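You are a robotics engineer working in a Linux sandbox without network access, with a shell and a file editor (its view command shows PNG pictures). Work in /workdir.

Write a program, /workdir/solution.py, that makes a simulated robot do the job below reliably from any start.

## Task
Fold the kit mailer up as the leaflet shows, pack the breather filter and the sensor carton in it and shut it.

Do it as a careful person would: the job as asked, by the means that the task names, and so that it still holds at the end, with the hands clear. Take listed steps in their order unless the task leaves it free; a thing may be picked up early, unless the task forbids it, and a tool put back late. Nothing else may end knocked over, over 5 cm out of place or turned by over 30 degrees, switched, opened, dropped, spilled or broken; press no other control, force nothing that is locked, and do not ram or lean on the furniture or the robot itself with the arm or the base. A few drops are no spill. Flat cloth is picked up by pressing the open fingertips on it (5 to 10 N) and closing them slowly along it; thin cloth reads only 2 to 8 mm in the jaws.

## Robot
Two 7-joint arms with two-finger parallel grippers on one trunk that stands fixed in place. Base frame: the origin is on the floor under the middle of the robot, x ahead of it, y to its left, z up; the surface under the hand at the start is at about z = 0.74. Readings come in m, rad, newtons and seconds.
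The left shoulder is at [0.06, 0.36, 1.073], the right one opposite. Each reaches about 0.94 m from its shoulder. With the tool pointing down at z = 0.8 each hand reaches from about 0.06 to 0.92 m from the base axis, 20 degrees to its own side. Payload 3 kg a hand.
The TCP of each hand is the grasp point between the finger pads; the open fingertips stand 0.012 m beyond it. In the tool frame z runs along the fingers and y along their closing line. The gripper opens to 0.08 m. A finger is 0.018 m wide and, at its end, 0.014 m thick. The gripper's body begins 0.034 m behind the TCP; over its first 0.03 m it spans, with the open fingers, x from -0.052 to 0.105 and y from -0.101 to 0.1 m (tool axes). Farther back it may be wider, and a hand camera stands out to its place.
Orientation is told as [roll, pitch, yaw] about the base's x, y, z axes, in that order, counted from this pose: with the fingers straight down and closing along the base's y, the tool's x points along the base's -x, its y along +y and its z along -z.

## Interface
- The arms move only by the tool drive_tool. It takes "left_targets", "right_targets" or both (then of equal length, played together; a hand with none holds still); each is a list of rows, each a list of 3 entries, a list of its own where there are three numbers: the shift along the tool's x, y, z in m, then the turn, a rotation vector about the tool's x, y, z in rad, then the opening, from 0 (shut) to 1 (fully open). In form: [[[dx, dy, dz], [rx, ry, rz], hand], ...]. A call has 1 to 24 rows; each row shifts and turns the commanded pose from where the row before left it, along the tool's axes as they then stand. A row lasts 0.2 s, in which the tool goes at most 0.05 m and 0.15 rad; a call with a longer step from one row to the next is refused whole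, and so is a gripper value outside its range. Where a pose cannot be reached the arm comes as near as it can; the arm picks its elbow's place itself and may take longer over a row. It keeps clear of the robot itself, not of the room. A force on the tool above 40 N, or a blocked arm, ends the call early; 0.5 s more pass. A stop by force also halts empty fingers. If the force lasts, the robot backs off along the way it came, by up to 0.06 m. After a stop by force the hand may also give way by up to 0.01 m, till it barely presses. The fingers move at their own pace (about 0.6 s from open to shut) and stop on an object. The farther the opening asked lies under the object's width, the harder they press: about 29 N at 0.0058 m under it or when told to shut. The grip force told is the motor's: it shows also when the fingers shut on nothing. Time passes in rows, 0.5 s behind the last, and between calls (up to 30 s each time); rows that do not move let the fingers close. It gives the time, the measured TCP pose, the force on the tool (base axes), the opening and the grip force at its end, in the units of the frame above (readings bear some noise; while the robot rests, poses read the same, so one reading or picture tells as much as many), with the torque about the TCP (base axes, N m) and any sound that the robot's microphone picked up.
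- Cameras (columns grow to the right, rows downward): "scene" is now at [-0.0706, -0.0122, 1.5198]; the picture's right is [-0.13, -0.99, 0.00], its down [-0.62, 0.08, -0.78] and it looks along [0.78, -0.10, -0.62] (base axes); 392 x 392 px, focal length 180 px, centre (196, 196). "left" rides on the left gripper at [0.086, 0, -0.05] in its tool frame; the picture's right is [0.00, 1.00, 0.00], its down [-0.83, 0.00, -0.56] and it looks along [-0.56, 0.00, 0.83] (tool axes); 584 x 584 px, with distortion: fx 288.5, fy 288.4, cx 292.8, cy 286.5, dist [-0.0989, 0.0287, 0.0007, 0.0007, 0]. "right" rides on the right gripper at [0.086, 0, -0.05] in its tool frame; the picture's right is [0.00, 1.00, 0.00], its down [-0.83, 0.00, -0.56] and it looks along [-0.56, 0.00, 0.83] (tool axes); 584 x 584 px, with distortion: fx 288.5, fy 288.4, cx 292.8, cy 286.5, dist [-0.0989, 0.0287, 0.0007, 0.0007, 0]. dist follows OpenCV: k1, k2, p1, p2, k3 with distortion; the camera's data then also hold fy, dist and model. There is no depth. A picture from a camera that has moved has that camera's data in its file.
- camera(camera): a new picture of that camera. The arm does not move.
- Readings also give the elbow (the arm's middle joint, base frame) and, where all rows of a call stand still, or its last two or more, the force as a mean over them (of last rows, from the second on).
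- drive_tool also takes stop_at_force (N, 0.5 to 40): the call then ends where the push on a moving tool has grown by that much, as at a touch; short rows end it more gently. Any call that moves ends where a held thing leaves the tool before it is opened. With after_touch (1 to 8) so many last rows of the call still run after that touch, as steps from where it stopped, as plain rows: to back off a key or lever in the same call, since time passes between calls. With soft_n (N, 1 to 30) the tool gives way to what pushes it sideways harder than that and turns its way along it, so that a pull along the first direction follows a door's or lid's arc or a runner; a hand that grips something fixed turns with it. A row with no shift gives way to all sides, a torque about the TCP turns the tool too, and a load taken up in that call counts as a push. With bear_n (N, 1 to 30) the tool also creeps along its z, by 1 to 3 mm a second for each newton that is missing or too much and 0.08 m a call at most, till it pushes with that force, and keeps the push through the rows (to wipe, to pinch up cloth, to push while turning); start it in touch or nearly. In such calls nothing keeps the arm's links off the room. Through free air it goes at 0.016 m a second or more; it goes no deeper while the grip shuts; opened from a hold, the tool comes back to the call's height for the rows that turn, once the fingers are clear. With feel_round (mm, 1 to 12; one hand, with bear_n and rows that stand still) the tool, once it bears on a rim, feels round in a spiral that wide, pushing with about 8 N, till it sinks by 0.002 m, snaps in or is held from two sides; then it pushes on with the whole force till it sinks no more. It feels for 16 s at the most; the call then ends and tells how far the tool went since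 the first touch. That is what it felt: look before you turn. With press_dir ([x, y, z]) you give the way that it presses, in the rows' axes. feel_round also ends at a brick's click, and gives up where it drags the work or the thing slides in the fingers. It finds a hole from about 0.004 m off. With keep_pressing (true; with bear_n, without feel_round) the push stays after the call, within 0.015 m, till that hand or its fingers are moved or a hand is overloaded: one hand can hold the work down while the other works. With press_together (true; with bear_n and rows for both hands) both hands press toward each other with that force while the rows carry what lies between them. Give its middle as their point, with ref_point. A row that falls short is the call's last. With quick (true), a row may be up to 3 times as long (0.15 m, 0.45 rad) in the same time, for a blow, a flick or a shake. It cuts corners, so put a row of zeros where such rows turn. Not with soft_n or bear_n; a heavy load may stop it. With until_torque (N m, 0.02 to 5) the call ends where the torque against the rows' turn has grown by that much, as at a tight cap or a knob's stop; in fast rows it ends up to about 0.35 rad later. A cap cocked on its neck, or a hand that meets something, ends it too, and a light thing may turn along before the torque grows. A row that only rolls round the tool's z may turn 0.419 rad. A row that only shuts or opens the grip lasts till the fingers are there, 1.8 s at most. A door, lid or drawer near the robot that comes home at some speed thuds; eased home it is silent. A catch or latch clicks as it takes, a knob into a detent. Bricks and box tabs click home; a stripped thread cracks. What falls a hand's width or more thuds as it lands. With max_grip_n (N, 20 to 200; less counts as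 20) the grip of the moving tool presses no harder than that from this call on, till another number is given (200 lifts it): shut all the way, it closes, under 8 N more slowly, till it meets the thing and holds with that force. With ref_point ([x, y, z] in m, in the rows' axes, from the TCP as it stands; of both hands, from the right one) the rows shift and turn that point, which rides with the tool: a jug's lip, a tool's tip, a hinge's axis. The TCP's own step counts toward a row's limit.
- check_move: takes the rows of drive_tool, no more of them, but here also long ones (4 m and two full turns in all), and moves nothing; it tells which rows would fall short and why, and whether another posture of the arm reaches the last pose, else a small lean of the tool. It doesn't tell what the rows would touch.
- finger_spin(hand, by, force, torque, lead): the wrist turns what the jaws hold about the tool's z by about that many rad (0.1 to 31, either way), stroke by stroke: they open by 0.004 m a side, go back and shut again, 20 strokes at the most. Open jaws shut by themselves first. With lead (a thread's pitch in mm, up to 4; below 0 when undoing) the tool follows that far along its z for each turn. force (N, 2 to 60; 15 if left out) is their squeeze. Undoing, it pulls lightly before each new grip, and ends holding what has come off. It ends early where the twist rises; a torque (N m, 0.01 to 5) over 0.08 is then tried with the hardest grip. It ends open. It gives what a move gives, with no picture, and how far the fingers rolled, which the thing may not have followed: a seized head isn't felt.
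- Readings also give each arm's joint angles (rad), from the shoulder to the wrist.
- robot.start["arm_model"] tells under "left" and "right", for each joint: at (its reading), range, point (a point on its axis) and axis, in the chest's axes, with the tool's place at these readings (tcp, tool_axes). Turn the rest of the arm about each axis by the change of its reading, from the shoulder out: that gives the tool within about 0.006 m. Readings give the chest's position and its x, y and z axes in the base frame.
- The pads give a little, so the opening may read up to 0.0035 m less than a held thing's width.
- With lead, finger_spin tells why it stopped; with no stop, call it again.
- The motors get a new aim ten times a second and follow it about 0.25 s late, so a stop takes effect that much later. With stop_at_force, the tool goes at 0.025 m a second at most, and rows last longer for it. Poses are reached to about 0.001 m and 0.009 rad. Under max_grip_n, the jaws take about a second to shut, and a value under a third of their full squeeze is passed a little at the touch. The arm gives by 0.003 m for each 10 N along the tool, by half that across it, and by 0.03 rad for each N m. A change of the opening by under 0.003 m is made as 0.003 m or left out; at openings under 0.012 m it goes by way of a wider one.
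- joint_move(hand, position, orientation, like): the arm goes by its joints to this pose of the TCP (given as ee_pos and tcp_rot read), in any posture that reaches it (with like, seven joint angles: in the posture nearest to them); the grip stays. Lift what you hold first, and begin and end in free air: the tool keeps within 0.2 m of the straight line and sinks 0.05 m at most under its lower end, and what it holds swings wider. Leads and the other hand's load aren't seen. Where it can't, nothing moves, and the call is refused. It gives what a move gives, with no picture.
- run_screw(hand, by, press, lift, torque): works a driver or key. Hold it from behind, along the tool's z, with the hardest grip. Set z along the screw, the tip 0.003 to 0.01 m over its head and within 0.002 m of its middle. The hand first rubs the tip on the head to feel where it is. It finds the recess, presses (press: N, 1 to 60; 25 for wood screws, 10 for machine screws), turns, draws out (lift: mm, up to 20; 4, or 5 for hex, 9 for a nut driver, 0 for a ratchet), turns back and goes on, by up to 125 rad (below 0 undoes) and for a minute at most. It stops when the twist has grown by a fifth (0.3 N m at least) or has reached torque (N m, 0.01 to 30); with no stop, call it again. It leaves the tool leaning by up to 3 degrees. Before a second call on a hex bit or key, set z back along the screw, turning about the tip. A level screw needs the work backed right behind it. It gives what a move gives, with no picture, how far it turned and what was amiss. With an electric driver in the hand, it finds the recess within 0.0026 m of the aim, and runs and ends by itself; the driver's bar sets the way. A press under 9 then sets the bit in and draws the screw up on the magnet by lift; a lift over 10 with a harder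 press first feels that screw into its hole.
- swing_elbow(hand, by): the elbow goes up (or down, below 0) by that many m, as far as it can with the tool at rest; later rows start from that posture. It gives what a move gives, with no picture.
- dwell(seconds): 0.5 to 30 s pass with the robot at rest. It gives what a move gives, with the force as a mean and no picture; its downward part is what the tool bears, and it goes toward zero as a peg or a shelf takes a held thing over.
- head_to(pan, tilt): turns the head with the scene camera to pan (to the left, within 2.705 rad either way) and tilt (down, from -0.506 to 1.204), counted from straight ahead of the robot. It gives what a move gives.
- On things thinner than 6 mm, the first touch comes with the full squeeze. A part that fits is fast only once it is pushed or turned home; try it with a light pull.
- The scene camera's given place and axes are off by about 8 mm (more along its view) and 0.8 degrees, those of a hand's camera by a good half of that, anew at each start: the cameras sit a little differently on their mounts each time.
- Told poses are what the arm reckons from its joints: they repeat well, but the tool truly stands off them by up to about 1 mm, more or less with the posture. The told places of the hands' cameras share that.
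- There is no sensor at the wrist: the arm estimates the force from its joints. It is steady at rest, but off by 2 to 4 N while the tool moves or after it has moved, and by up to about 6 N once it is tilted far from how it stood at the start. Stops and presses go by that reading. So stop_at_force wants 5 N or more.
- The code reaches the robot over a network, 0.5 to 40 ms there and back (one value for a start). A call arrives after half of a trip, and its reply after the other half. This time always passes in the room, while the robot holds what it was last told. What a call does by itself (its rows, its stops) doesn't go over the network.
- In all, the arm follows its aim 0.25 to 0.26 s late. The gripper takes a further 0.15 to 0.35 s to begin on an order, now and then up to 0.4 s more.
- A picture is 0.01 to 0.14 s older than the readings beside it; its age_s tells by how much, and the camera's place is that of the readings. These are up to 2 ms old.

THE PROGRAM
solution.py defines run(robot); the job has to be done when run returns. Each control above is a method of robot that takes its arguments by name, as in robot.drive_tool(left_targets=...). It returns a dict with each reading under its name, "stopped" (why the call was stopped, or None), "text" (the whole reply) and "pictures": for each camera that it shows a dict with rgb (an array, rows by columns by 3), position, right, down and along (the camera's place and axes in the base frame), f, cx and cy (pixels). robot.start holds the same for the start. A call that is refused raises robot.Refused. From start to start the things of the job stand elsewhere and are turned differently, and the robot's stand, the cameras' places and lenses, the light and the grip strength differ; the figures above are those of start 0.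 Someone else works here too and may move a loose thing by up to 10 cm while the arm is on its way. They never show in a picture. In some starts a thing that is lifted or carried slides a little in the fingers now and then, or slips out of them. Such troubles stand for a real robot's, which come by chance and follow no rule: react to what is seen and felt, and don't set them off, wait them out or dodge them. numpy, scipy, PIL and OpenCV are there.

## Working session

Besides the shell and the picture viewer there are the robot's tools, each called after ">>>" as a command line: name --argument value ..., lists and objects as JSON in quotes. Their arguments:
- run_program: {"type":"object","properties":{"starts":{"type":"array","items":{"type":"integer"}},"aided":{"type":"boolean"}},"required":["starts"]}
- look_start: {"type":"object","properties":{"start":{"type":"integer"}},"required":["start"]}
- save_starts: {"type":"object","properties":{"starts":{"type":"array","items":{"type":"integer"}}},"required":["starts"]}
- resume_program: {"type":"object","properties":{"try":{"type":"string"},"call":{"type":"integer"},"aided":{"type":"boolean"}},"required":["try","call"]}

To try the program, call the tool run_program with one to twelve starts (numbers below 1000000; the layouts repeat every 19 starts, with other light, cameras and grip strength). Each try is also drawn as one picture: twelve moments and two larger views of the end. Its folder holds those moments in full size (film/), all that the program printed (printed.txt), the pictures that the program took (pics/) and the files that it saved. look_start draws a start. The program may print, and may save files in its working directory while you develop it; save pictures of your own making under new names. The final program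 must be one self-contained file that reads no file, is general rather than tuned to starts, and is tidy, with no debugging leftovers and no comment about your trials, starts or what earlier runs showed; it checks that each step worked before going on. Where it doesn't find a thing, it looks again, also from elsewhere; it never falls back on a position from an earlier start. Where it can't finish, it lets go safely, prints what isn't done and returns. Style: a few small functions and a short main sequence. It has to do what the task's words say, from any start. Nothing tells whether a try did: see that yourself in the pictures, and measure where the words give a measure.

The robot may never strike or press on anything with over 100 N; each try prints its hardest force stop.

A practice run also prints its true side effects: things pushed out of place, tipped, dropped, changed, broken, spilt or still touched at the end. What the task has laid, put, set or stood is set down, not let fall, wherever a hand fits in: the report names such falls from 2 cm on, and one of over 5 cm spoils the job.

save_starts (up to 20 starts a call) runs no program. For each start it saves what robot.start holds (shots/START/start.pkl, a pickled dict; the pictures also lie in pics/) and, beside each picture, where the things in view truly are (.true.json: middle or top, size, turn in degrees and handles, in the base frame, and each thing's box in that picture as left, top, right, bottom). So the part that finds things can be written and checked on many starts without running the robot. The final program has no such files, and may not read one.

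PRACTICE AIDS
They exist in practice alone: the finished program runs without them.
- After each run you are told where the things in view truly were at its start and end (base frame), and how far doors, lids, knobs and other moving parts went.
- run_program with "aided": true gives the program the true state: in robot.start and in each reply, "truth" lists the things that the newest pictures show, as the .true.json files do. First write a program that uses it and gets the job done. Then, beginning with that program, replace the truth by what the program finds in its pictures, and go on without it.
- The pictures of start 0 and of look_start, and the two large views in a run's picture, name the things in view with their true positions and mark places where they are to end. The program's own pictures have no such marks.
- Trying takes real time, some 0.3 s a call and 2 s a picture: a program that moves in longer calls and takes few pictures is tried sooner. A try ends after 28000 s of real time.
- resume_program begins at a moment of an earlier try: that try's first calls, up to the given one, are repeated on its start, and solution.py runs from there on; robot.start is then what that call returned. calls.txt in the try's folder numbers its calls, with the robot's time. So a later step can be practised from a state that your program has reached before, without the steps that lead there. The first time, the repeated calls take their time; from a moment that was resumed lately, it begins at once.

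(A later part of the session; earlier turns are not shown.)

```bash
cd /workdir; ls dev runs | head -220 | tr '\n' ' '; echo; ./lg 1 230; cat dev/steps_062.py | head -400
```

```text
dev: base.py e1.py e10.py e11.py e12.py e13.py e14.py e15.py e16.py e17.py e18.py e2.py e3.py e4.py e5.py e6.py e7.py e8.py e9.py geo.py hook.py kin.py model.py mont.py off.py steps.py steps_062.py steps_old.py survey.py tv.py x1.py x2.py x3.py  runs: 002_start0 003_start0 004_start0 005_start0 006_start0 007_start0 008_start0 009_start0 010_start0 011_start0 012_start0 013_start0 014_start0 015_start0 016_start0 017_start0 018_start0 019_start0 020_start0 021_start0 022_start0 023_start0 024_start0 025_start0 026_start0 027_start0 028_start0 029_start11 029_start15 029_start16 030_start15 031_start0 032_start0 033_start0 034_start0 035_start0 036_start0 037_start0 038_start0 039_start0 040_start0 041_start0 042_start0 043_start0 044_start0 045_start0 046_start0 047_start0 048_start0 049_start0 050_start0 051_start0 052_start0 053_start0 054_start0 055_start0 056_start0 057_start0 058_start0 059_start0 060_start0 061_start0 062_start0 064_start10 064_start13 064_start21 064_start7 065_start0 066_start0 067_start0 068_start0 069_start0 070_start0 071_start0 072_start0 072_start10 072_start13 072_start7 073_start13 073_start7 074_start0 075_start0 076_start0 077_start0 078_start0 079_start0 080_start0 081_start0 082_start0 083_start0 084_start0 085_start0 
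runs/085_start0
== 6 fold the left ears call 137 t=246
  138 take_hold:744 @[428.8  79.6   0.5] r[-77. -60.  44.] F[-1. -0.  0.] NEAR r.body/flap -3
  139 take_hold:745 @[431.8  80.    1. ] r[-67. -60.  44.] F[-2. -0.  1.]
  140 take_hold:746 back=86 front=90 @[428.8  78.4   0.5] r[-67. -60.  44.] F[-3. -1.  4.]
  143 slide_to:783 @[519.6  13.   -0.2] r[  23. -125.   45.] F[-1.  2.  0.]
  147 LOOK [521.2  13.4  -0.2] err [ 1.   0.4 -0.2] back=88(86) lid=12(14) n=229 1s
  151 fold_ears:857 lfe=162 l[-40.  65.  34.] F[ 1.  1. -1.]
  153 fold_ears:859 lfe=89 l[-30. 136.  27.] F[ 0. -2. -0.]
  158 fold_ears:857 back=76 lbe=158 l[44. 66. 34.] F[0. 0. 1.]
  160 fold_ears:859 lbe=86 l[ 32. 137.  26.] F[-0.  1. -0.]
  165 LOOK [522.3  12.1  -0.2] err [ 1.5 -1.1  0.3] back=76(76) lid=14(13) lfe=93(89) lbe=93(86) n=283 1s
== 7 fold the right ears call 165 t=304
  168 take_hold:746 @[521.8  13.   -1. ] l[-66.  60.  42.] F[-2.  0. -0.]
  176 LOOK [525.   12.6  -0.8] err [ 1.6 -0.2 -0.5] back=76(76) lid=15(13) n=248 1s
  180 fold_ears:857 rfe=168 @[525.8  14.4   0.5] r[-43. -65.  34.] F[ 0. -1.  1.]
  182 fold_ears:859 rfe=92 r[ -32. -135.   27.] F[1. 1. 1.]
  187 fold_ears:857 rbe=153 r[ 42. -66.  34.] F[-1.  0.  1.]
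  189 fold_ears:859 rbe=84 r[  31. -137.   26.] F[-2.  1.  1.]
  194 LOOK [528.3  15.6  -0.4] err [ 2.5  1.4 -0.4] back=76(76) lid=14(13) rfe=92(92) rbe=90(84) n=308 2s
== 8 lock the right side wall call 194 t=366
  195 stand_by:845 r[ -31. -271.  139.] F[-0. -0.  1.]
  196 right_back_wall:889 r[  29. -105.   40.] F[-1.  0.  1.]
  197 right_back_wall:891 rbe=90 r[  28. -106.   40.] F[ 0. -0.  1.]
  198 right_back_wall:892 back=82 r[  22. -105.   36.] F[-3. -5. 17.]
  199 right_back_wall:893 back=70 r[  27. -105.   43.] F[-2. -5. 34.]
  201 right_back_wall:895 back=90 @[528.4  15.    0.8] r[  19. -105.   28.] F[-3.  2.  1.]
  202 right_back_wall:896 rbe=84 back=85 r[  21. -105.   28.] F[ 0. -0.  1.] NEAR r.body/lid -0 NEAR r.link/flap -25
  203 right_back_wall:897 lid=-1 r[  21. -105.   98.] F[-0. -0.  0.] NEAR r.link/flap -15
  204 stand_by:845 r[ -31. -270.  139.] F[0. 2. 0.]
  205 prise_up:641 r[ -36. -262.    3.] F[-1. -0.  0.]
  206 prise_up:643 r[ -36. -262.    1.] F[-3. -1.  6.]
  207 prise_up:645 r[ -35. -254.    2.] F[ -0. -11.   1.]
  208 prise_up:646 r[ -35. -253.    4.] F[ 0. -9. -0.]
  209 prise_up:647 rt=6 @[526.2  14.8   0. ] r[ -35. -199.   97.] F[-0.  1. -1.]
  211 roll_side:918 r[ -35. -275.   97.] F[-1.  1. -0.]
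  212 roll_side:920 r[ -35. -272.    7.] F[-2.  0.  2.]
  213 roll_side:921 r[ -35. -137.  106.] F[-1.  1.  1.]
  214 roll_side:922 r[ -35. -103.  109.] F[-1.  1.  1.]
  215 roll_side:923 r[ -35. -131.  109.] F[0. 1. 1.]
  216 roll_side:924 r[ -35. -101.   71.] F[-1.  1. -1.]
  217 roll_side:925 r[-35. -95.  30.] F[ 1. -0.  1.]
  218 roll_side:926 r[ -36. -103.   26.] F[-1.  0.  0.]
  219 seat_tabs:935 r[ -36. -106.   26.] F[-0. -4.  2.]
  220 seat_tabs:936 r[ -36. -106.   26.] F[ 0. -3.  1.]
PRINT lock the right side wall: the jaws missed the card
  220 WITHDRAW
SIDE = {'left': 1, 'right': -1}
OUT = {'left': L0, 'right': R0}
OTHER = {'left': 'right', 'right': 'left'}

def hold(b, h, x, y, R, g, force=18, zc=3.0, side=(0, 0)):
    """press with the lowest corner of the fingers"""
    low = min((R @ V(sx * 9, sy * (g / 2 + 14), 0))[2] for sx in (-1, 1) for sy in (-1, 1))
    b.path(**{h: [P((x, y, 70), R, g), P((x, y, zc + 18 - low), R)]})
    b.path(step=5, **{h: P((x, y, zc + 4 - low), R)})
    f0 = b.force(h)
    b.path(step=1.2, **{h: P((x, y, zc - low - 0.3 * force), R)})
    for _ in range(2):
        e = b.force(h) - f0 - V(*side, force)
        b.path(step=3, **{h: b.shift(h, np.clip(e * V(.35, .35, .33), -4, 4))})
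    b.show('hold', [h])

def lift_off(b, h, dz=60):
    b.path(step=15, **{h: b.shift(h, (0, 0, dz))})

def arc(hinge, out, r, a):
    return V(*hinge, 1.5) + V(*out, 0) * r * cosd(a) + UP * r * sind(a)

def face(R, way, g=0):
    """the fingertips' edge that leads when the hand moves that way"""
    w = R.T @ way
    return V(9 * np.sign(w[0]), 0, 12) if abs(w[0]) > abs(w[1]) else V(0, (14 + g / 2) * np.sign(w[1]), 12)

def edge_lift(b, h, R, hinge, out, r, top, push):
    o3 = V(*out, 0); tip = face(R, -o3)
    at = lambda a, d, z: P(arc(hinge, out, r, a) + o3 * d + UP * (z - 1.5), R, 0, tip)
    b.path(**{h: [at(0, 7, 60), at(0, 7, 15), at(0, 7, 4)]})
    f0 = b.force(h)
    b.path(step=0.7, **{h: at(0, 7, -2)})
    z = -1.5
    d = -push
    b.path(step=2, **{h: [at(0, 7, z), at(0, d, z)]}); b.show('in', [h])
    b.path(step=1.5, **{h: at(0, d, z + 6)}); b.show(f'z{z:.1f}', [h])
    a0 = np.degrees(6 / r)
    A = np.linspace(a0, top, 16)
    b.path(step=r / 15, **{h: [at(a, d, z) for a in A[:6]]}); b.show('up', [h])
    b.path(step=r / 15, **{h: [at(a, d, z) for a in A[6:]]}); b.show('up', [h])
    b.path(**{h: b.shift(h, o3 * (0.3 * r + 25) + UP * 10)}); b.show('free', [h])

def catch(b, h, R, hinge, out, r, a0=10, depth=20):
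    """raise a flap that rests above a0 with the outer pad, and pinch it"""
    o3 = V(*out, 0); s = np.sign(R[:, 1] @ o3)
    pad = lambda p, g: P(p, R, g, (0, s * g / 2, 12))
    start = arc(hinge, out, r + 8, 0)
    b.path(**{h: [pad(start + UP * 70, 50), pad(start + UP * 8, 50)]})
    b.path(step=3, **{h: pad(start + UP * 2, 50)})
    pts = []
    for a in np.arange(a0, 90.1, 5):
        k = max(0, a - 55) / 35
        p = arc(hinge, out, r - 0.5, a) + o3 * 1.5 * sind(a) - UP * (9 + k * (depth - 9))
        pts.append(pad(p, 50 - 40 * k))
    for i in range(0, len(pts), 6):
        b.path(step=8, **{h: pts[i:i + 6]}); b.show('up', [h])
    b.path(step=3, **{h: P(arc(hinge, out, r - depth, 90), R, 0)})
    b.grip(h, 0); b.show('pinched'); log(b.last[h + '_gripper_width'], b.last[h + '_gripper_force'])
    if b.last[h + '_gripper_width'] < 0.001: raise Stop

def overfold_front(b, h, y):
    R = OUT[h]; s = np.sign(R[0, 1])
    b.grip(h, 30)
    pad = lambda a, g=30: P(arc((-66.4, y), (-1, 0), 48, a) + 1.5 * V(-sind(a), 0, -cosd(a)), R, g, (0, -s * g / 2, 12))
    b.path(step=6, **{h: [pad(a) for a in range(90, 151, 5)]}); b.show('over')
    b.wait(1)
    b.path(step=6, **{h: [pad(a) for a in (153, 156)]}); b.show('over')
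    b.wait(4); b.show('over')
    b.path(step=10, **{h: [pad(a) for a in range(150, 70, -10)]}); lift_off(b, h, 80); b.show('free')

def prise(b, h, R, hinge, out, rn, top, push):
    o3 = V(*out, 0); tip = face(R, -o3)
    at = lambda a, d, z: P(arc(hinge, out, rn(a), a) + o3 * d + UP * (z - 1.5), R, 0, tip)
    b.path(**{h: [at(0, 7, 80), at(0, 7, 15), at(0, 7, 3)]}); b.show('near')
    b.path(step=0.3, **{h: at(0, 7, -1.5)}); b.show('table')
    b.path(step=1, **{h: [at(0, 7, -0.3), at(0, -push, -0.3)]}); b.show('in')
    b.path(step=1.5, **{h: at(0, -push, 4.5)})
    A = np.linspace(0, top, 11)[1:]
    for i in (0, 5):
        b.path(step=rn(0) / 15, **{h: [at(a, -push, -1.5) for a in A[i:i + 5]]}); b.show('up')
    b.wait(1)
    b.path(**{h: at(top, 30 + rn(0) * (1 - cosd(top)), 0)}); b.show('free')

def raise_back(b, h, y, top=163):
    hinge = (66.4, y); tip = V(9, 0, 12)
    rn = lambda a: np.interp(a, [0, 16, 37, 50, 63, 77, 90], [249.1, 248.5, 247, 245, 242.5, 240, 238])
    prise(b, h, Ry(-4) @ OUT[h], hinge, (1, 0), rn, 35, 7)
    R = lambda a: Ry(np.interp(a, [25, 60, 90, 122], [-4, 0, 0, 30])) @ DOWN
    edge = lambda a: above(P(arc(hinge, (1, 0), rn(a) + 2, a) - UP * np.interp(a, [8, 12, 30, 45, 90], [24, 24, 18, 12, 10]), R(a), 0, tip), 2)
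    on = lambda a, r: P(arc(hinge, (1, 0), r, a) + 1.5 * V(sind(a), 0, -cosd(a)), R(a), 0, tip)
    p, R0_, _ = edge(5)
    b.path(**{h: [(p + V(12, 0, 100), R0_, 0), (p + V(12, 0, 5), R0_, 0)]}); b.path(step=4, **{h: [(p + V(12, 0, 0), R0_, 0), (p - V(4, 0, 0), R0_, 0)]})
    b.warn = False
    for a0 in (10, 35, 60):
        b.path(step=20, **{h: [edge(a) for a in range(a0, a0 + 26, 5)]}); b.show('up')
    b.path(step=25, **{h: [on(a, 236) for a in range(95, 121, 5)]}); b.show('120')
    b.path(step=20, **{h: [on(122, 180), on(124, 120), on(126, 70)]}); b.show('slid')
    b.path(step=5, **{h: [on(a, 56) for a in range(130, 151, 5)]}); b.show('over')
    for a in np.linspace(154, top, 3):
        b.path(step=2, **{h: on(a, 56)}); b.wait(1); b.show('over')
    b.wait(2); b.show('over')
    b.path(step=10, **{h: [on(a, 58) for a in (145, 135, 125)]})
    b.path(step=30, **{h: [on(122, 120), on(120, 235)] + [on(a, 235) for a in range(110, 74, -10)] + [on(72, 300)]}); b.show('free')
    b.warn = True

def fold_ear(b, h, back, top=166):
    s = SIDE[h]; k = 1 if back else -1
    def at(e, dz=0):
        d, n = V(-k * sind(e), s * cosd(e), 0), V(k * cosd(e), s * sind(e), 0)
        R = Rx(-s * 15) @ DOWN
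        if back:
            turn, tx, ty = (np.interp(e, [25, 45, 65, 90, 130], v) for v in ([0, 45, 90, 90, 90], [30, 30, 20, 15, 8], [0, 12, 22, 22, 15]))
            R = Rx(-s * tx) @ Ry(-ty) @ Rz(s * turn) @ OUT[h]
        reach = 1.5 + 9 * abs(R[:, 0] @ n) + 14 * abs(R[:, 1] @ n)
        rho = np.interp(e, [30, 90], [48, 42])
        lean = np.interp(e, [100, 160], [0, 8]) if back else 0
        return P(V(k * 66.4 + lean, s * 105, np.interp(e, [-10, 40, 90, 130], [22, 30, 36, 38]) + dz) + rho * d + reach * n, R, 0)
    e0 = -38
    p, R, _ = at(e0)
    b.path(**{h: [(p + V(0, s * 50, 75), R, 0), (p, R, 0)]})
    b.warn = False
    b.path(step=10, **{h: [at(e) for e in np.arange(e0, 27, 8)]}); b.show('ear26')
    b.path(step=10, **{h: [at(e) for e in np.arange(34, 91, 8)]}); b.show('ear90')
    b.path(step=8, **{h: [at(e) for e in np.linspace(95, top, 10)]}); b.show('ear'); b.wait(1.5)
    b.path(step=15, **{h: [at(e) for e in np.linspace(top, 70, 6)] + [at(70, 50)]}); b.show('ear free')
    b.warn = True

def pinch_front(b, h, y, press=6, to=None):
    R = Rx(-SIDE[h] * 15) @ OUT[h]
    b.path(**{h: [P((-76, SIDE[h] * 190, 130), R, 60), P((-76, y, 100), R, 60), P((-76, y, 43), R, 60)]})
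    b.path(step=3, **{h: P((-66.4, y, 43), R, 20)}); b.grip(h, 0); b.show('pinched', [h]); log(b.last[h + '_gripper_width'])
    if to:
        grip = b.cmd(h); b.path(step=2, **{h: b.shift(h, (0, 0, 2))}); b.frame(*to)
        b.path(step=12, turn=0.05, **{h: (grip[0] + V(0, 0, 2), grip[1], 0)}); b.show('carried'); press += 2
    b.path(step=1, **{h: b.shift(h, (0, 0, -press))}); b.show('down', [h])

def let_go(b, h, press=6):
    b.path(step=2, **{h: b.shift(h, (0, 0, press))}); b.grip(h, 30); lift_off(b, h, 50)
    b.path(**{h: b.shift(h, (-20, SIDE[h] * 150, 40))})

def right_back(b, h):
    s = SIDE[h]; R = OUT[h]; at = lambda x, z=160: P((x, s * 138, z), R, 0)
    b.path(**{h: [P((40, s * 240, 200), R, 0), at(175, 215), at(175)]})
    b.warn = False
    b.path(step=10, **{h: at(50)}); b.show('pushed')
    b.path(**{h: [at(110), at(110, 215), P((0, s * 240, 200), R, 0)]}); b.show('free')
    b.warn = True

def roll_side(b, h, x=-35, r=132.8, start=0):
    c0 = b.clicks; s = SIDE[h]; n = h[0]; out = (0, s); o3 = V(0, s, 0); hinge = (x, s * 108.2)
    rn = lambda a: r - np.interp(a, [0, 22, 47, 75, 100], [0, 1.2, 3, 5, 6.5])
    lead = lambda p, R, g=0: P(p, R, g, face(R, -o3, g))
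    at = lambda a, d, z, R=DOWN: lead(arc(hinge, out, rn(a), a) + o3 * d + UP * (z - 1.5), R)
    if start == 0: prise(b, h, DOWN, hinge, out, rn, 50, 6)
    RL = Rx(-s * 18) @ DOWN
    b.path(**{h: [at(25, 40, 0, RL), above(at(8, 20, -12, RL), 4)]}); b.show('free')
    b.warn = False
    for A in (range(8, 41, 4), range(45, 81, 5)):
        b.path(step=10, **{h: [above(at(a, -7, -np.interp(a, [8, 60, 80], [12, 14, 15]), RL), 3) for a in A]}); b.show('up')
    def on(a, t, i, u, lean, g, pad=False):
        p = placed(n + 'iw', (x, s * (178.2 + u), 0), {n + 'ow': a, n + 'wt': t, n + 'iw': i})
        R = Rx(-s * lean) @ DOWN
        return P(p, R, g, (0, -s * (g / 2 + (0 if pad else 14)), 12))
    b.path(step=8, **{h: [on(78, 17, 15, 45, 10, 0), on(86, 19, 17, 44, 0, 0)]}); b.show('vertical')
    b.path(step=5, **{h: on(86, 19, 17, 44, 0, 56)}); b.show('open')
    b.path(step=8, **{h: [on(91, t, t, 44, 0, 56) for t in (24, 30, 35, 40, 44.5)]}); b.show('level')
    pad = lambda y, z, g: P((x, s * y, z), DOWN, g, (0, -s * g / 2, 12))
    b.path(step=6, **{h: [pad(68, 55, 56), pad(66, 30, 56)]}); b.show('down')
    b.path(step=1.5, **{h: [pad(111 - g, 26, g) for g in (48, 40, 32, 24, 16)]}); b.show('g16')
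    b.path(step=3, **{h: P((x, s * 104.7, 26), DOWN, 0)}); b.wait(0.5); b.show('g0'); log(b.last[h + '_gripper_width'], b.last[h + '_gripper_force'])
    tw = lambda t: P((x, s * 104.7, 29), Ry(t) @ DOWN, 0, (0, 0, 3))
    b.path(step=2, **{h: tw(0)})
    for _ in range(3):
        if b.clicks - c0 >= 2: break
        b.path(turn=0.035, **{h: [tw(4), tw(-4), tw(0)]}); b.show('twisted')
    b.grip(h, 26); b.path(step=1, **{h: P((x, s * 104.7, 14), DOWN, 26)}); b.show('pressed')
    b.path(step=3, **{h: P((x, s * 104.7, 24), DOWN, 40)}); lift_off(b, h, 70); b.show('free')
    b.warn = True

def set_back(b, h, a=78, lean=24):
    s = SIDE[h]
    at = lambda a, t, g, dz=0: P((66.4 + 30 * cosd(a) - 45 * sind(a), s * 105, 1.5 + 30 * sind(a) + 45 * cosd(a) + dz), Ry(t) @ DOWN, g)
    b.warn = False
    b.path(**{h: [P((-10, s * 150, 110), DOWN, 44), P((0, s * 105, 80), DOWN, 44), at(a, -6, 44, 10), at(a, -6, 44)]})
    b.grip(h, 0); b.show('ear pinched'); log(b.last[h + '_gripper_width'])
    b.path(step=4, **{h: [at((a + 90) / 2, 0, 0), at(90, 0, 0, -3)]}); b.show('pulled')
    for t in (lean / 2, lean):
        b.path(turn=0.05, **{h: at(90, t, 0, -3)}); b.show('leaned')
    b.wait(1)
    b.path(turn=0.05, **{h: at(90, 0, 0, -3)}); b.show('upright'); b.grip(h, 30); lift_off(b, h, 70); b.show('free')
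    b.warn = True

def home(b, h, R=DOWN, sw=50):
    p = V(520, SIDE[h] * 400, TABLE + 230)
    b.path(**{h: (b.B.T @ (p - b.o), b.B.T @ R, None)})
    q, e = ik(h, p, R, sw)
    r = b.call('joint_move', hand=h, position=(p / 1e3).tolist(), orientation=Rot.from_matrix(R @ DOWN.T).as_euler('xyz').tolist(), like=q.tolist())
    b.show('home', [h])

def lid_back(b, h, y=0):
    at = lambda x, z=232: P((x, y, z), DOWN, 0)
    b.warn = False
    b.path(**{h: [at(100, 290), at(-50, 290), at(-50)]})
    b.path(step=10, **{h: at(80)}); b.show('lid pushed')
    b.path(**{h: [at(30), at(30, 290)]}); b.show('free')
    b.warn = True

def pack(b, h, c, yaw, width, z, y):
    s = SIDE[h]; R = Rz((yaw + 90) % 180 - 90) @ DOWN
    b.path(**{h: [P((c[0], s * 300, 120), R, 80), P((*c, 70), R, 80)]})
    b.path(step=10, **{h: P((*c, z), R, 80)})
    b.grip(h, width - 3, max_grip_n=20); b.show('grasped'); log(b.last[h + '_gripper_width'], b.last[h + '_gripper_force'])
    b.path(step=25, **{h: [P((*c, 60), R), P((c[0], s * 290, 80), R), P((-10, s * 290, 110), DOWN), P((-10, y, 110), DOWN), P((0, y, 90), DOWN), P((0, y, z + 12), DOWN)]})
    b.path(step=1.5, **{h: P((0, y, z + 3.5), DOWN)}); b.show('set')
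    b.grip(h, width + 12, max_grip_n=200); b.path(**{h: [P((0, y, 110), DOWN), P((-40, s * 300, 150), DOWN)]}); b.show('free')

def pinch_flap(b, h, lid=-2, press=8):
    s = SIDE[h]; R = Rx(-s * 18) @ OUT[h]
    c = placed('tf', (259 + 22, s * 60), {'bw': 89, 'lid': lid}); c0 = placed('tf', (259 + 22, s * 60), {'bw': 89, 'lid': 0})
    b.path(**{h: [P((c[0] - 30, s * 230, 280), R, 70), P(c + V(0, s * 25, 70), R, 70), P(c, R, 70)]})
    b.grip(h, 0); b.show('flap pinched'); log(b.last[h + '_gripper_width'])
    b.path(step=3, **{h: [P(c0, R), P(c0 - UP * press, R)]}); b.show('down')

def fold_wing(b, h, top=170):
    s = SIDE[h]
    def at(e, dz=0):
        d, n = V(-sind(e), s * cosd(e), 0), V(cosd(e), s * sind(e), 0)
        turn, tx, ty = (np.interp(e, [25, 45, 65, 90, 130], v) for v in ([0, 30, 70, 90, 90], [20, 20, 20, 15, 10], [0, 5, 15, 20, 15]))
        R = Rx(-s * tx) @ Ry(-ty) @ Rz(s * turn) @ OUT[h]
        reach = 1.5 + 9 * abs(R[:, 0] @ n) + 14 * abs(R[:, 1] @ n)
        return P(V(68.5, s * 97, 150 + dz) + 40 * d + reach * n, R, 0)
    p, R, _ = at(-25)
    b.path(**{h: [(p + V(-40, s * 110, 30), R, 0), (p + V(0, s * 60, 20), R, 0), (p, R, 0)]})
    b.warn = False
    b.path(step=10, **{h: [at(e) for e in np.arange(-25, 27, 8)]}); b.show('wing26')
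    b.path(step=10, **{h: [at(e) for e in np.arange(34, 91, 8)]}); b.show('wing90')
    b.path(step=8, **{h: [at(e) for e in np.linspace(95, top, 10)]}); b.show('wing')
    for e in (176, 182):
        b.path(step=2, **{h: at(e)}); b.show('wing')
    b.wait(2)
    b.path(step=15, **{h: [at(e) for e in np.linspace(top, 70, 6)]}); b.path(**{h: b.shift(h, (-20, s * 80, 40))}); b.show('wing free')
    b.warn = True

def crease_flap(b, h, top=105, back=-40):
    s = SIDE[h]; R = Rx(-s * 18) @ OUT[h]
    at = lambda l, a, g=0: P(placed('tf', (281, s * 60), {'bw': 90, 'lid': l, 'tf': a}), Ry(-l - a) @ R, g)
    b.warn = False
    for F in (np.linspace(0, .5, 6), np.linspace(.6, 1, 5)):
        b.path(step=15, turn=0.08, **{h: [at(back * min(1, 1.5 * f), top * f) for f in F]}); b.show('flap')
    b.wait(1)
    b.path(step=15, turn=0.1, **{h: [at(back * (1 - f), top + f * (50 - top)) for f in np.linspace(.2, 1, 5)]}); b.show('flap back')
    b.grip(h, 30); p, R, g = b.cmd(h)
    b.path(**{h: [(p - R[:, 2] * 50, R, g), P((-40, s * 230, 260), Rx(-s * 35) @ OUT[h], 0)]}); b.show('free')
    b.warn = True

def wings_in(b, end=52):
    def at(h, l, e, off=0, dz=0):
        s = SIDE[h]; R = Rx(-s * 35) @ OUT[h]
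        p = placed(h[0] + 'lw', (222, s * 135, 0), {'bw': 90, 'lid': l, h[0] + 'lw': e})
        return P(p + V(0, s * off, dz), R, 0, face(R, V(0, -s, 0)))
    both = lambda L: {h: [at(h, *a) for a in L] for h in SIDE}
    b.path(**both([(0, 70, 90, 50), (0, 70, 35)])); b.warn = False
    b.path(step=5, **both([(0, 70, 5), (0, 100)])); b.show('wings held')
    for L in ((4, 8, 12, 16), (20, 25, 30, 35), np.linspace(40, end, 4)):
        b.path(step=7, **both([(l, 100, 0, -2) for l in L])); b.show('lid')
    b.path(**both([(end, 90, 25), (end, 90, 80, 60)])); b.show('free')
    b.warn = True

def straddle(h, y, l, a, r, q, gap=0):
    """one fingertip on the flap, r from its crease, the other on the lid, q from it"""
    A = {'bw': 90, 'lid': l, 'tf': a}
    F, Q = placed('tf', (259 + r, y, 0), A), placed('lid', (259 - q, y, -gap), A)
    g = np.linalg.norm(Q - F)
    return P((F + Q) / 2, Ry(np.degrees(np.arctan2(F[2] - Q[2], Q[0] - F[0]))) @ OUT[h], g)

def close_lid(b, h, y, l0=-8, a0=54, fold=128):
    s = SIDE[h]; k = np.sign(OUT[h][0, 1])
    def tip(a, dz=0):
        p = placed('tf', (315.5, y, 0), {'bw': 90, 'lid': l0, 'tf': a})
        return P(p + UP * dz, Ry(-l0) @ OUT[h], 54, (0, -k * (27 + 10), 12))
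    b.path(**{h: [P((0, s * 200, 300), OUT[h], 54), tip(a0, 50), tip(a0, 8)]})
    b.warn = False
    b.path(step=4, **{h: [tip(a) for a in np.linspace(a0, 90, 5)]}); b.show('flap 90')
    b.path(step=4, turn=0.08, **{h: [straddle(h, y, l0, *v) for v in ((100, 46, 12, 3), (110, 45, 22, 1.5), (120, 43, 33), (fold, 42, 42))]}); b.show('flap folded')
    for L in np.split(np.linspace(l0, 68, 17)[1:], 4):
        b.path(step=8, turn=0.06, **{h: [straddle(h, y, l, fold, 42, 42) for l in L]}); b.show(f'lid {L[-1]:.0f}')
    b.snap('scene')
    b.path(step=4, turn=0.06, **{h: [straddle(h, y, *v) for v in ((69, 120, 36, 45), (71, 112, 29, 49), (73, 104, 21, 54), (74, 92, 12, 58))]}); b.show('let in')
    on = lambda l, t, g, dz=0: P(placed('lid', (259 - 58, y, 0), {'bw': 90, 'lid': l}) + UP * dz, Ry(t) @ OUT[h], g, (0, k * g / 2, 12))
    b.path(step=4, turn=0.06, **{h: [on(74, 10, 72), on(74, 18, 72)]}); b.show('turned')
    b.path(step=3, turn=0.06, **{h: [on(78, 14, 60), on(84, 8, 52), on(90, 0, 48)]}); b.show('shut')
    for dz in (-2, -4, -6):
        b.path(step=1, **{h: on(90, 0, 48, dz)}); b.show('pressed')
    b.path(step=3, **{h: on(90, 0, 48, 15)}); b.show('eased')
    lift_off(b, h, 100); b.show('free')
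    b.warn = True
```

```bash
cd /workdir; ls runs/085_start0 runs/085_start0/film; cat runs/085_start0/printed.txt | tail -40; tail -5 runs/085_start0/calls.txt | cut -c1-300; cat dev/mont.py; nproc
```

```text
runs/085_start0:
calls.txt
film
film.png
log.txt
look147.pkl
look165.pkl
look176.pkl
look194.pkl
pics
printed.txt
solution.py
state6.pkl
state7.pkl
state8.pkl

runs/085_start0/film:
00_246s.png
01_246s.png
02_261s.png
03_275s.png
04_290s.png
05_322s.png
06_322s.png
07_360s.png
08_366s.png
09_386s.png
10_422s.png
11_422s.png
lock the right side wall: the jaws missed the card
217 416.0 s drive_tool
218 420.1 s drive_tool
219 421.3 s drive_tool
220 422.0 s drive_tool
221 422.0 s camera
import sys,glob
from PIL import Image, ImageDraw
# usage: mont.py out cols size files...
out,cols,size=sys.argv[1],int(sys.argv[2]),int(sys.argv[3])
fs=sys.argv[4:]
rows=(len(fs)+cols-1)//cols
W=Image.new('RGB',(size*cols,size*rows))
for i,f in enumerate(fs):
    m=Image.open(f).convert('RGB')
    if f.endswith('left.png') or f.endswith('right.png'): m=m.rotate(180)
    m=m.resize((size,size),Image.LANCZOS)
    ImageDraw.Draw(m).text((3,3),f.split('/')[-1],fill=(255,255,0))
    W.paste(m,(i%cols*size,i//cols*size))
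W.save(out)
2
```

View /workdir/start0/pics/000_scene.png

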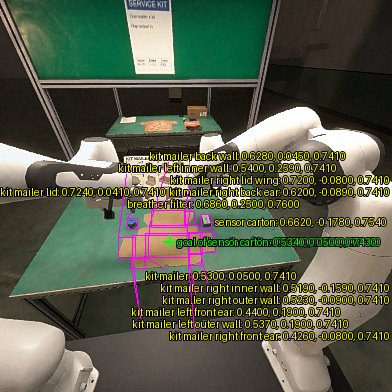

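View /workdir/runs/085_start0/film.png

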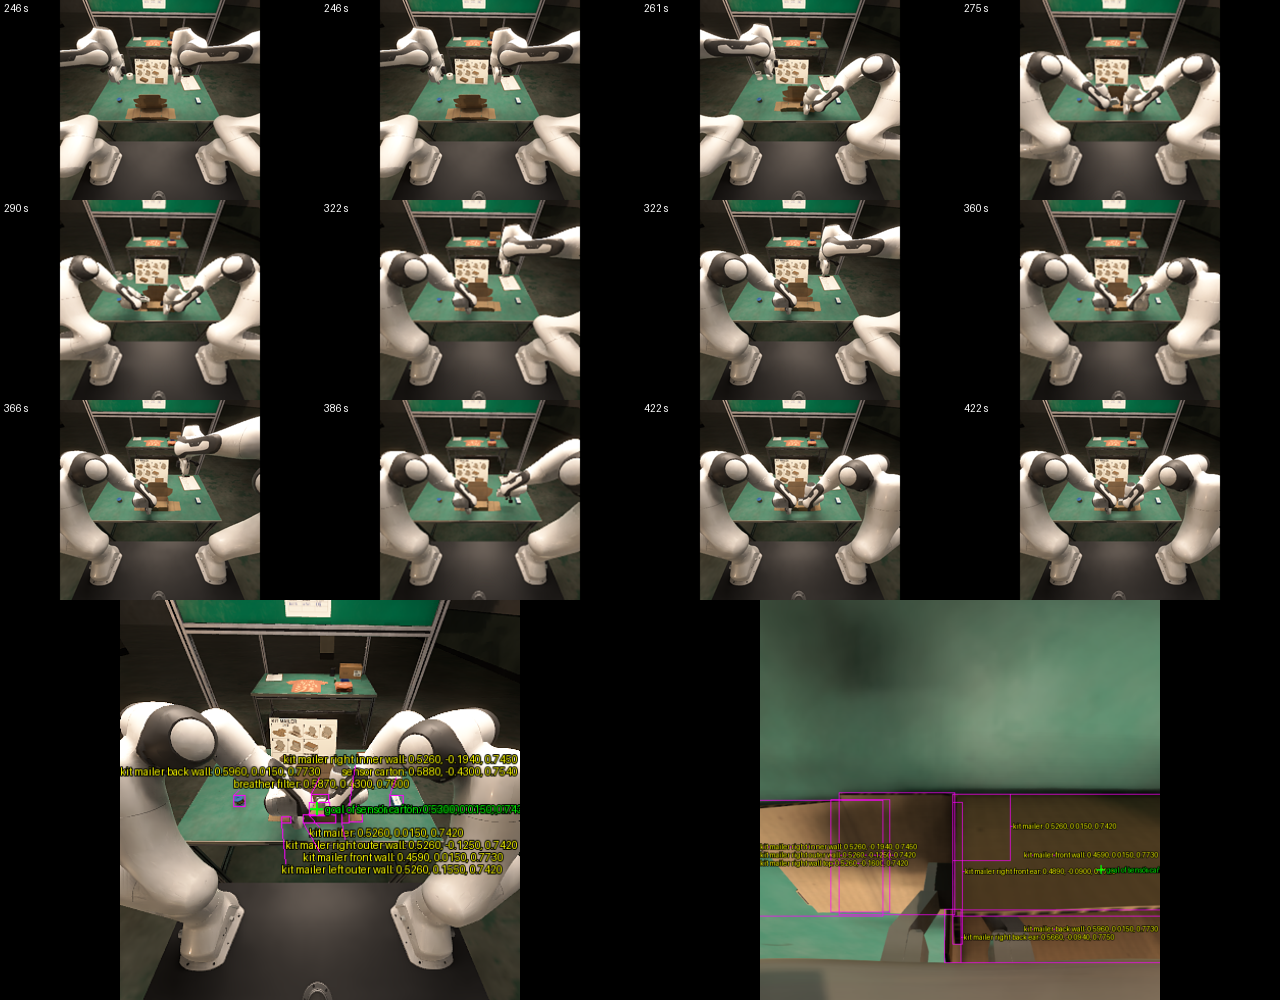

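```bash
cd /workdir; ls runs/062_start0; cat runs/062_start0/log.txt | cut -c1-200 | head -60; grep -l "g16" runs/*/log.txt | tr '\n' ' '
```

```text
calls.txt
film
film.png
log.txt
pics
printed.txt
solution.py
2/530s flap 90 bw=90 lbe=90 lid=-8 llw=89 lwt=90 rbe=90 rfe=90 riw=92 rlw=89 row=90 rwt=87 tf=91 | [1. 0. 1.] 0 t0 | l [ 64.7  -0.6 196.9] F[-1. -0.  4.] sw52 q-0.8,1.3,-0.5
3/533s flap folded tf=130 | [1. 0. 1.] 0 t0 | l [ 63.3  -0.1 162.1] F[-1. -1.  4.] sw59 q-0.6,1.7,-0.7
4/535s lid 11 fw=90 lid=9 | [-1.  0.  1.] 0 t0 | l [ 31.3   0.3 155.5] F[-1.  0.  3.] sw54 q-0.8,1.3,-0.5
5/538s lid 30 lid=27 liw=90 tf=132 | [-3.  0.  1.] 0 t0 | l [  3.6  -0.1 139.9] F[0. 0. 4.] sw46 q-1.1,1.0,-0.2
6/540s lid 49 lfe=90 lid=47 | [-3.  0.  1.] 0 t0 | l [-17.9   0.1 114.9] F[-1. -0.  4.] sw36 q-1.5,0.8,0.2
7/542s lid 68 lid=67 tf=131 | [-1.  0.  1.] 0 t0 | l [-29.6  -0.   84.6] F[1. 0. 3.] sw31 q-2.0,0.9,0.7
9/545s let in lid=75 low=90 tf=101 | [ 7. -1.  1.] 0 t0 | l [-33.    0.   86.5] F[-0. -1.  2.] sw47 q-1.0,1.0,-0.2
10/547s turned  | [ 5. -1.  1.] 0 t0 | l [-36.9  -0.2  96.4] F[ 1. -1.  1.] sw54 q-0.8,1.2,-0.4
11/550s shut lid=89 tf=90 | [ 8. -1.  1.] 0 t0 | l [-30.    0.3  65.7] F[-1. -0.  4.] sw46 q-1.1,0.9,-0.2
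12/551s pressed lid=91 tf=89 | [ 8. -1.  1.] 0 t0 | l [-30.1   0.2  63.9] F[-0. -0.  3.] sw46 q-1.1,0.9,-0.2
13/552s pressed  | [ 9. -1.  1.] 0 t0 | l [-29.6   0.2  63.3] F[-2.  2.  8.] sw46 q-1.1,0.9,-0.2
14/553s pressed  | [ 9. -1.  1.] 0 t0 | l [-29.5   0.2  63.2] F[-3.  3. 11.] sw46 q-1.1,0.9,-0.2
15/555s eased  | [ 9. -1.  1.] 0 t0 | l [-29.5   0.5  80. ] F[-0. -1. -1.] sw46 q-1.1,0.9,-0.2
16/557s free bw=91 fw=89 lfe=90 lid=91 liw=90 llw=89 lwt=90 rbe=90 rfe=90 riw=92 rlw=89 row=90 rwt=87 tf=89 | [ 9. -1.  1.] 0 t0 | l [-29.8   0.1 180. ] F[-1. -0. -1.] sw45 q-0.9,1.1,-0.3
19/562s free fw=89 lfe=90 lid=91 liw=90 llw=89 low=90 lwt=90 rbe=90 rfe=90 riw=92 rlw=89 row=90 rwt=87 tf=89 | [ 9. -1.  1.] 0 t0 | l [-29.4 199.6 230.7] F[ 0. -1. -0.] sw49 q-0.9,1.2,-0.6
runs/052_start0/log.txt runs/053_start0/log.txt runs/055_start0/log.txt 
```

```bash
cd /workdir; for r in 052 053 055; do echo == $r; cat runs/${r}_start0/log.txt | cut -c1-190 | head -48; done
```

```text
== 052
2/200s ear pinched bw=78 fw=90 lbe=90 lfe=93 lid=14 rfe=-16 | [0. 1. 2.] 0 t0 | l [ 28.9 104.2  41.2] F[-2. -0. -1.] sw56 q-1.5,1.0,1.3 l.l6/tf=18
0.0029
3/201s pulled bw=84 lid=4 | [0. 1. 1.] 0 t0 | l [ 23.  104.1  36.2] F[-1.  1. 15.] sw58 q-1.4,1.0,1.3 l.l6/tf=18
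4/203s leaned bw=80 lid=-10 | [0. 1. 1.] 0 t0 | l [ 23.7 103.8  38.9] F[-5.  3. 23.] sw61 q-1.2,1.2,1.1
5/204s leaned bw=75 lid=-25 | [0. 1. 2.] 0 t0 | l [ 25.6 104.2  41.8] F[-5.  4. 31.] sw64 q-1.0,1.3,1.0
7/208s upright bw=91 lid=-16 | [2. 0. 2.] -1 t1 | l [ 19.7 103.2  29.2] F[-5. -3.  0.] sw58 q-1.4,1.0,1.3
9/212s free bw=88 fw=89 lbe=88 lfe=93 lid=-5 rfe=-16 | [1. 0. 2.] -1 t0 | l [ 21.8 103.8  98.2] F[1. 1. 0.] sw57 q-1.2,1.1,1.2
12/215s near  | [1. 1. 2.] 0 t0 | l [-35.3 260.3   2. ] F[ 1. -1.  0.] sw56 q-1.5,0.9,1.1
13/218s table  | [1. 1. 2.] 0 t0 | l [-34.3 260.3   0.3] F[-0. -0.  5.] sw56 q-1.5,0.9,1.1
14/222s in  | [ 1. -1.  2.] 0 t0 | l [-34.  254.1   0.5] F[ 1. 15.  5.] sw56 q-1.5,0.9,1.2
16/226s up liw=15 low=7 lwt=20 | [ 0. -2.  2.] 0 t0 | l [-34.7 235.   53.8] F[2. 4. 1.] sw56 q-1.4,1.0,1.1
17/228s up low=29 lwt=28 | [ 0. -2.  2.] 0 t0 | l [-35.1 198.4  97.4] F[-0.  1. -0.] sw56 q-1.3,1.0,1.2
19/231s free bw=88 fw=90 lfe=92 lid=-5 liw=2 low=8 lwt=10 rfe=-16 | [ 0. -1.  2.] 0 t0 | l [-35.  281.9  98.2] F[ 0. -1. -0.] sw57 q-1.3,1.0,1.0
20/232s free bw=88 fw=90 lbe=88 lfe=92 lid=-5 liw=2 low=8 lwt=10 rfe=-16 | [ 0. -1.  2.] 0 t0 | l [-35.  270.9   7.4] F[-0. -0.  1.] sw66 q-1.5,0.8,0.9
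21/235s up liw=9 low=27 lwt=20 | [ 0. -1.  2.] 0 t0 | l [-34.6 213.   65.9] F[0. 2. 0.] sw66 q-1.4,0.8,1.0
22/239s up liw=12 low=67 lwt=24 | [ 0. -1.  2.] 0 t0 | l [-35.1 135.2 106. ] F[-1.  1.  1.] sw67 q-1.3,0.9,1.2
23/241s vertical lbe=90 liw=8 low=90 lwt=19 | [ 0. -1.  2.] 0 t0 | l [-34.7 101.2 108.8] F[ 1. -1.  0.] sw59 q-1.3,1.1,1.3
24/242s open  | [0. 0. 2.] 0 t0 | l [-34.8 129.6 109.3] F[-1. -0.  0.] sw58 q-1.3,1.1,1.3
25/245s level liw=15 lwt=71 | [0. 0. 2.] 0 t0 | l [-34.6  98.5  71.3] F[ 2. -1.  0.] sw58 q-1.3,1.0,1.4
26/247s down liw=34 lwt=99 | [0. 0. 2.] 0 t0 | l [-34.1  92.4  30.5] F[ 1. -1.  2.] sw59 q-1.4,1.0,1.4
27/249s g40 liw=40 | [0. 0. 2.] 0 t0 | l [-34.9  89.7  28.2] F[ 0. -2.  1.] sw59 q-1.4,1.0,1.4
0.0398 0.9
28/250s g30 liw=54 | [0. 0. 2.] 0 t0 | l [-34.1  94.2  22.4] F[ 0. -1.  3.] sw59 q-1.4,1.0,1.4
0.0302 1.0
29/252s g22 lfe=90 liw=63 low=89 lwt=98 | [0. 0. 1.] 0 t0 | l [-33.9  97.5  21.2] F[ 1. -2.  9.] sw58 q-1.4,1.0,1.4
0.0242 12.6
30/253s g16 liw=68 lwt=94 | [0. 0. 1.] 0 t0 | l [-34.1  98.   21.4] F[ 0. -4. 14.] sw58 q-1.5,1.0,1.4
0.0226 24.4
32/256s g0 liw=77 lwt=88 | [0. 0. 1.] 0 t0 | l [-33.9  99.2  21.5] F[ 0. -5. 13.] sw58 q-1.5,1.0,1.4
0.0205 24.1
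35/260s free bw=88 fw=90 lbe=88 lfe=89 lid=-5 liw=46 low=51 lwt=57 rfe=-16 | [0. 0. 2.] 0 t0 | l [-35.2 103.1  85.1] F[ 0. -0. -0.] sw57 q-1.3,1.0,1.3
== 053
1/249s g40 bw=88 fw=90 lbe=90 lfe=92 liw=43 low=90 lwt=99 rfe=-16 | [0. 0. 2.] 0 t0 | l [-35.1  90.8  26.9] F[ 1. -1.  2.] sw59 q-1.4,1.0,1.4
0.0398 0.3
2/250s g30 liw=54 | [0. 0. 2.] 0 t0 | l [-35.3  95.4  25.5] F[ 0. -4.  0.] sw58 q-1.4,1.0,1.4
0.0302 0.7
3/251s g22 lfe=90 liw=63 low=89 lwt=98 | [0. 1. 2.] 0 t0 | l [-35.6  99.   25.4] F[-1. -6. -0.] sw58 q-1.4,1.0,1.4
0.0229 6.1
4/252s g16 liw=80 lwt=86 | [0. 1. 2.] 0 t0 | l [-35.7 101.4  25.7] F[-2. -6.  2.] sw58 q-1.4,1.0,1.4
0.0192 15.3
6/255s g0 liw=110 low=90 lwt=70 | [0. 1. 1.] 0 t0 | l [-35.2 105.7  26.8] F[-0.  3.  5.] sw59 q-1.4,1.0,1.4
0.0092 28.8
8/259s pressed liw=100 lwt=80 | [0. 1. 1.] 0 t0 | l [-34.9 105.3  25.7] F[-5.  7. 25.] sw59 q-1.4,1.0,1.4
0.0093 28.9
9/260s open liw=99 | [0. 1. 2.] 0 t0 | l [-34.  105.5  25.9] F[ 0.  0. -0.] sw58 q-1.4,1.0,1.4
10/262s free bw=88 fw=90 lbe=90 lfe=90 lid=-4 liw=99 low=90 lwt=80 rfe=-16 | [0. 1. 2.] 0 t0 | l [-34.7 104.9  86.1] F[ 0. -1. -1.] sw58 q-1.3,1.1,1.3
== 055
3/274s pinched bw=88 fw=90 lbe=90 lfe=90 lid=-4 liw=90 low=90 lwt=90 rfe=-16 | [0. 0. 2.] 0 t0 | l [-66.6  49.4  43.7] F[-1.  1. -0.] sw70 q-1.6,0.9,-0.1
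0.0029
4/275s down  | [0. 0. 2.] 0 t0 | l [-66.4  49.3  43.7] F[-4.  6. 17.] sw70 q-1.6,0.9,-0.1
11/288s ear26 rfe=21 | [1. 0. 2.] 0 t0 | r [ -60.5 -156.6   28.4] F[-2.  1.  1.] sw20 q-0.6,0.1,0.8
12/290s ear90 rfe=86 | [2. 2. 2.] 1 t0 | r [ -26.1 -121.5   36. ] F[-1. -0. -0.] sw22 q-0.5,0.2,0.8
13/292s ear rfe=169 | [2. 0. 2.] 1 t0 | r [-44.  -69.1  38. ] F[ 0. -0. -0.] sw21 q-0.5,0.2,0.9
15/298s ear free bw=88 fw=90 lbe=90 lfe=90 lid=-4 liw=90 low=90 lwt=90 rfe=94 | [2. 0. 2.] 1 t0 | r [ -31.9 -138.    83.9] F[-1.  0.  1.] sw22 q-0.4,0.3,0.7
18/305s ear26 bw=90 | [2. 0. 2.] 0 t0 | r [  60.4 -156.5   27.6] F[0. 0. 2.] sw53 q-0.9,0.4,-0.8
19/309s ear90  | [2. 0. 2.] 0 t0 | r [  23.9 -123.    36. ] F[ 1. -0. -0.] sw3 q-0.1,-0.3,0.5
20/312s ear bw=85 lid=-10 | [3. 2. 2.] 1 t0 | r [ 50.3 -69.   37.7] F[-4. -1. -0.] sw-1 q-0.0,0.1,0.6
22/318s ear free bw=88 fw=90 lbe=90 lfe=90 lid=-6 liw=90 low=90 lwt=90 rfe=94 | [3. 2. 2.] 1 t0 | r [  30.4 -138.2   83.6] F[-2.  0.  0.] sw8 q-0.2,-0.2,0.6
24/320s near  | [3. 2. 2.] 1 t0 | r [ -35.6 -263.1    3.3] F[-1. -0.  0.] sw9 q-0.7,0.2,0.7
25/324s table  | [3. 2. 2.] 1 t0 | r [ -35.1 -263.2    0.5] F[-0.  0.  4.] sw9 q-0.7,0.2,0.7
26/327s in  | [3. 2. 2.] 1 t0 | r [ -35.2 -253.7    0.5] F[ 1. -9.  0.] sw9 q-0.7,0.3,0.8
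28/331s up riw=15 row=9 rwt=17 | [3. 2. 2.] 1 t0 | r [ -35.8 -237.7   54.4] F[-1. -4.  0.] sw9 q-0.5,0.4,0.7
29/334s up riw=13 row=30 rwt=28 | [3. 2. 2.] 1 t0 | r [ -35.8 -201.2   97.7] F[-0. -3. -0.] sw8 q-0.3,0.5,0.6
31/336s free bw=88 fw=90 lbe=90 lfe=90 lid=-6 liw=90 low=90 lwt=90 rfe=94 row=8 rwt=9 | [3. 2. 2.] 1 t0 | r [ -34.5 -284.2   99.9] F[-2.  1. -2.] sw5 q-0.2,0.4,0.4
32/338s free bw=88 fw=90 lbe=90 lfe=90 lid=-6 liw=90 low=90 lwt=90 rfe=94 row=8 rwt=9 | [3. 2. 2.] 1 t0 | r [ -35.9 -273.6    8.4] F[0. 0. 2.] sw19 q-0.0,0.1,0.0
33/340s up riw=7 row=27 rwt=20 | [3. 2. 2.] 1 t0 | r [ -35.6 -215.5   66.7] F[-2. -2.  1.] sw17 q0.1,0.2,0.1
34/344s up row=70 | [3. 2. 2.] 1 t0 | r [ -35.1 -137.5  106.3] F[ 0. -2.  1.] sw14 q0.1,0.3,0.2
35/346s vertical riw=5 row=90 rwt=18 | [3. 2. 2.] 1 t0 | r [ -35.9 -103.6  108.7] F[-0.  0.  0.] sw9 q-0.3,0.6,0.8
36/348s open rwt=19 | [3. 2. 2.] 1 t0 | r [ -35.5 -131.6  109.1] F[-0. -0.  1.] sw8 q-0.3,0.5,0.7
37/350s level riw=12 rwt=73 | [3. 2. 2.] 1 t0 | r [ -35.5 -100.7   71.2] F[-1. -1.  2.] sw10 q-0.4,0.5,0.8
38/352s down riw=37 rwt=99 | [3. 2. 2.] 1 t0 | r [-36.1 -94.6  30.4] F[1. 1. 2.] sw11 q-0.5,0.4,0.9
39/357s g16 rfe=90 riw=78 row=89 rwt=88 | [3. 0. 2.] 1 t0 | r [ -36.3 -100.9   26.4] F[-3.  5.  3.] sw11 q-0.5,0.4,0.9
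41/359s g0 riw=108 rwt=72 | [3. 0. 1.] 1 t0 | r [ -36.3 -105.5   27.5] F[-4.  2.  5.] sw11 q-0.5,0.4,0.9
0.0093 28.8
43/364s pressed riw=110 rwt=69 | [ 3. -0.  1.] 1 t0 | r [ -35.3 -104.5   22.1] F[-5. -4. 18.] sw11 q-0.5,0.4,0.9
45/366s free bw=88 fw=90 lbe=90 lfe=90 lid=-5 liw=90 low=90 lwt=90 rfe=90 riw=109 row=90 rwt=70 | [3. 0. 2.] 1 t0 | r [ -35.2 -105.3   93.3] F[ 0.  1. -1.] sw9 q-0.3,0.5,0.8
```

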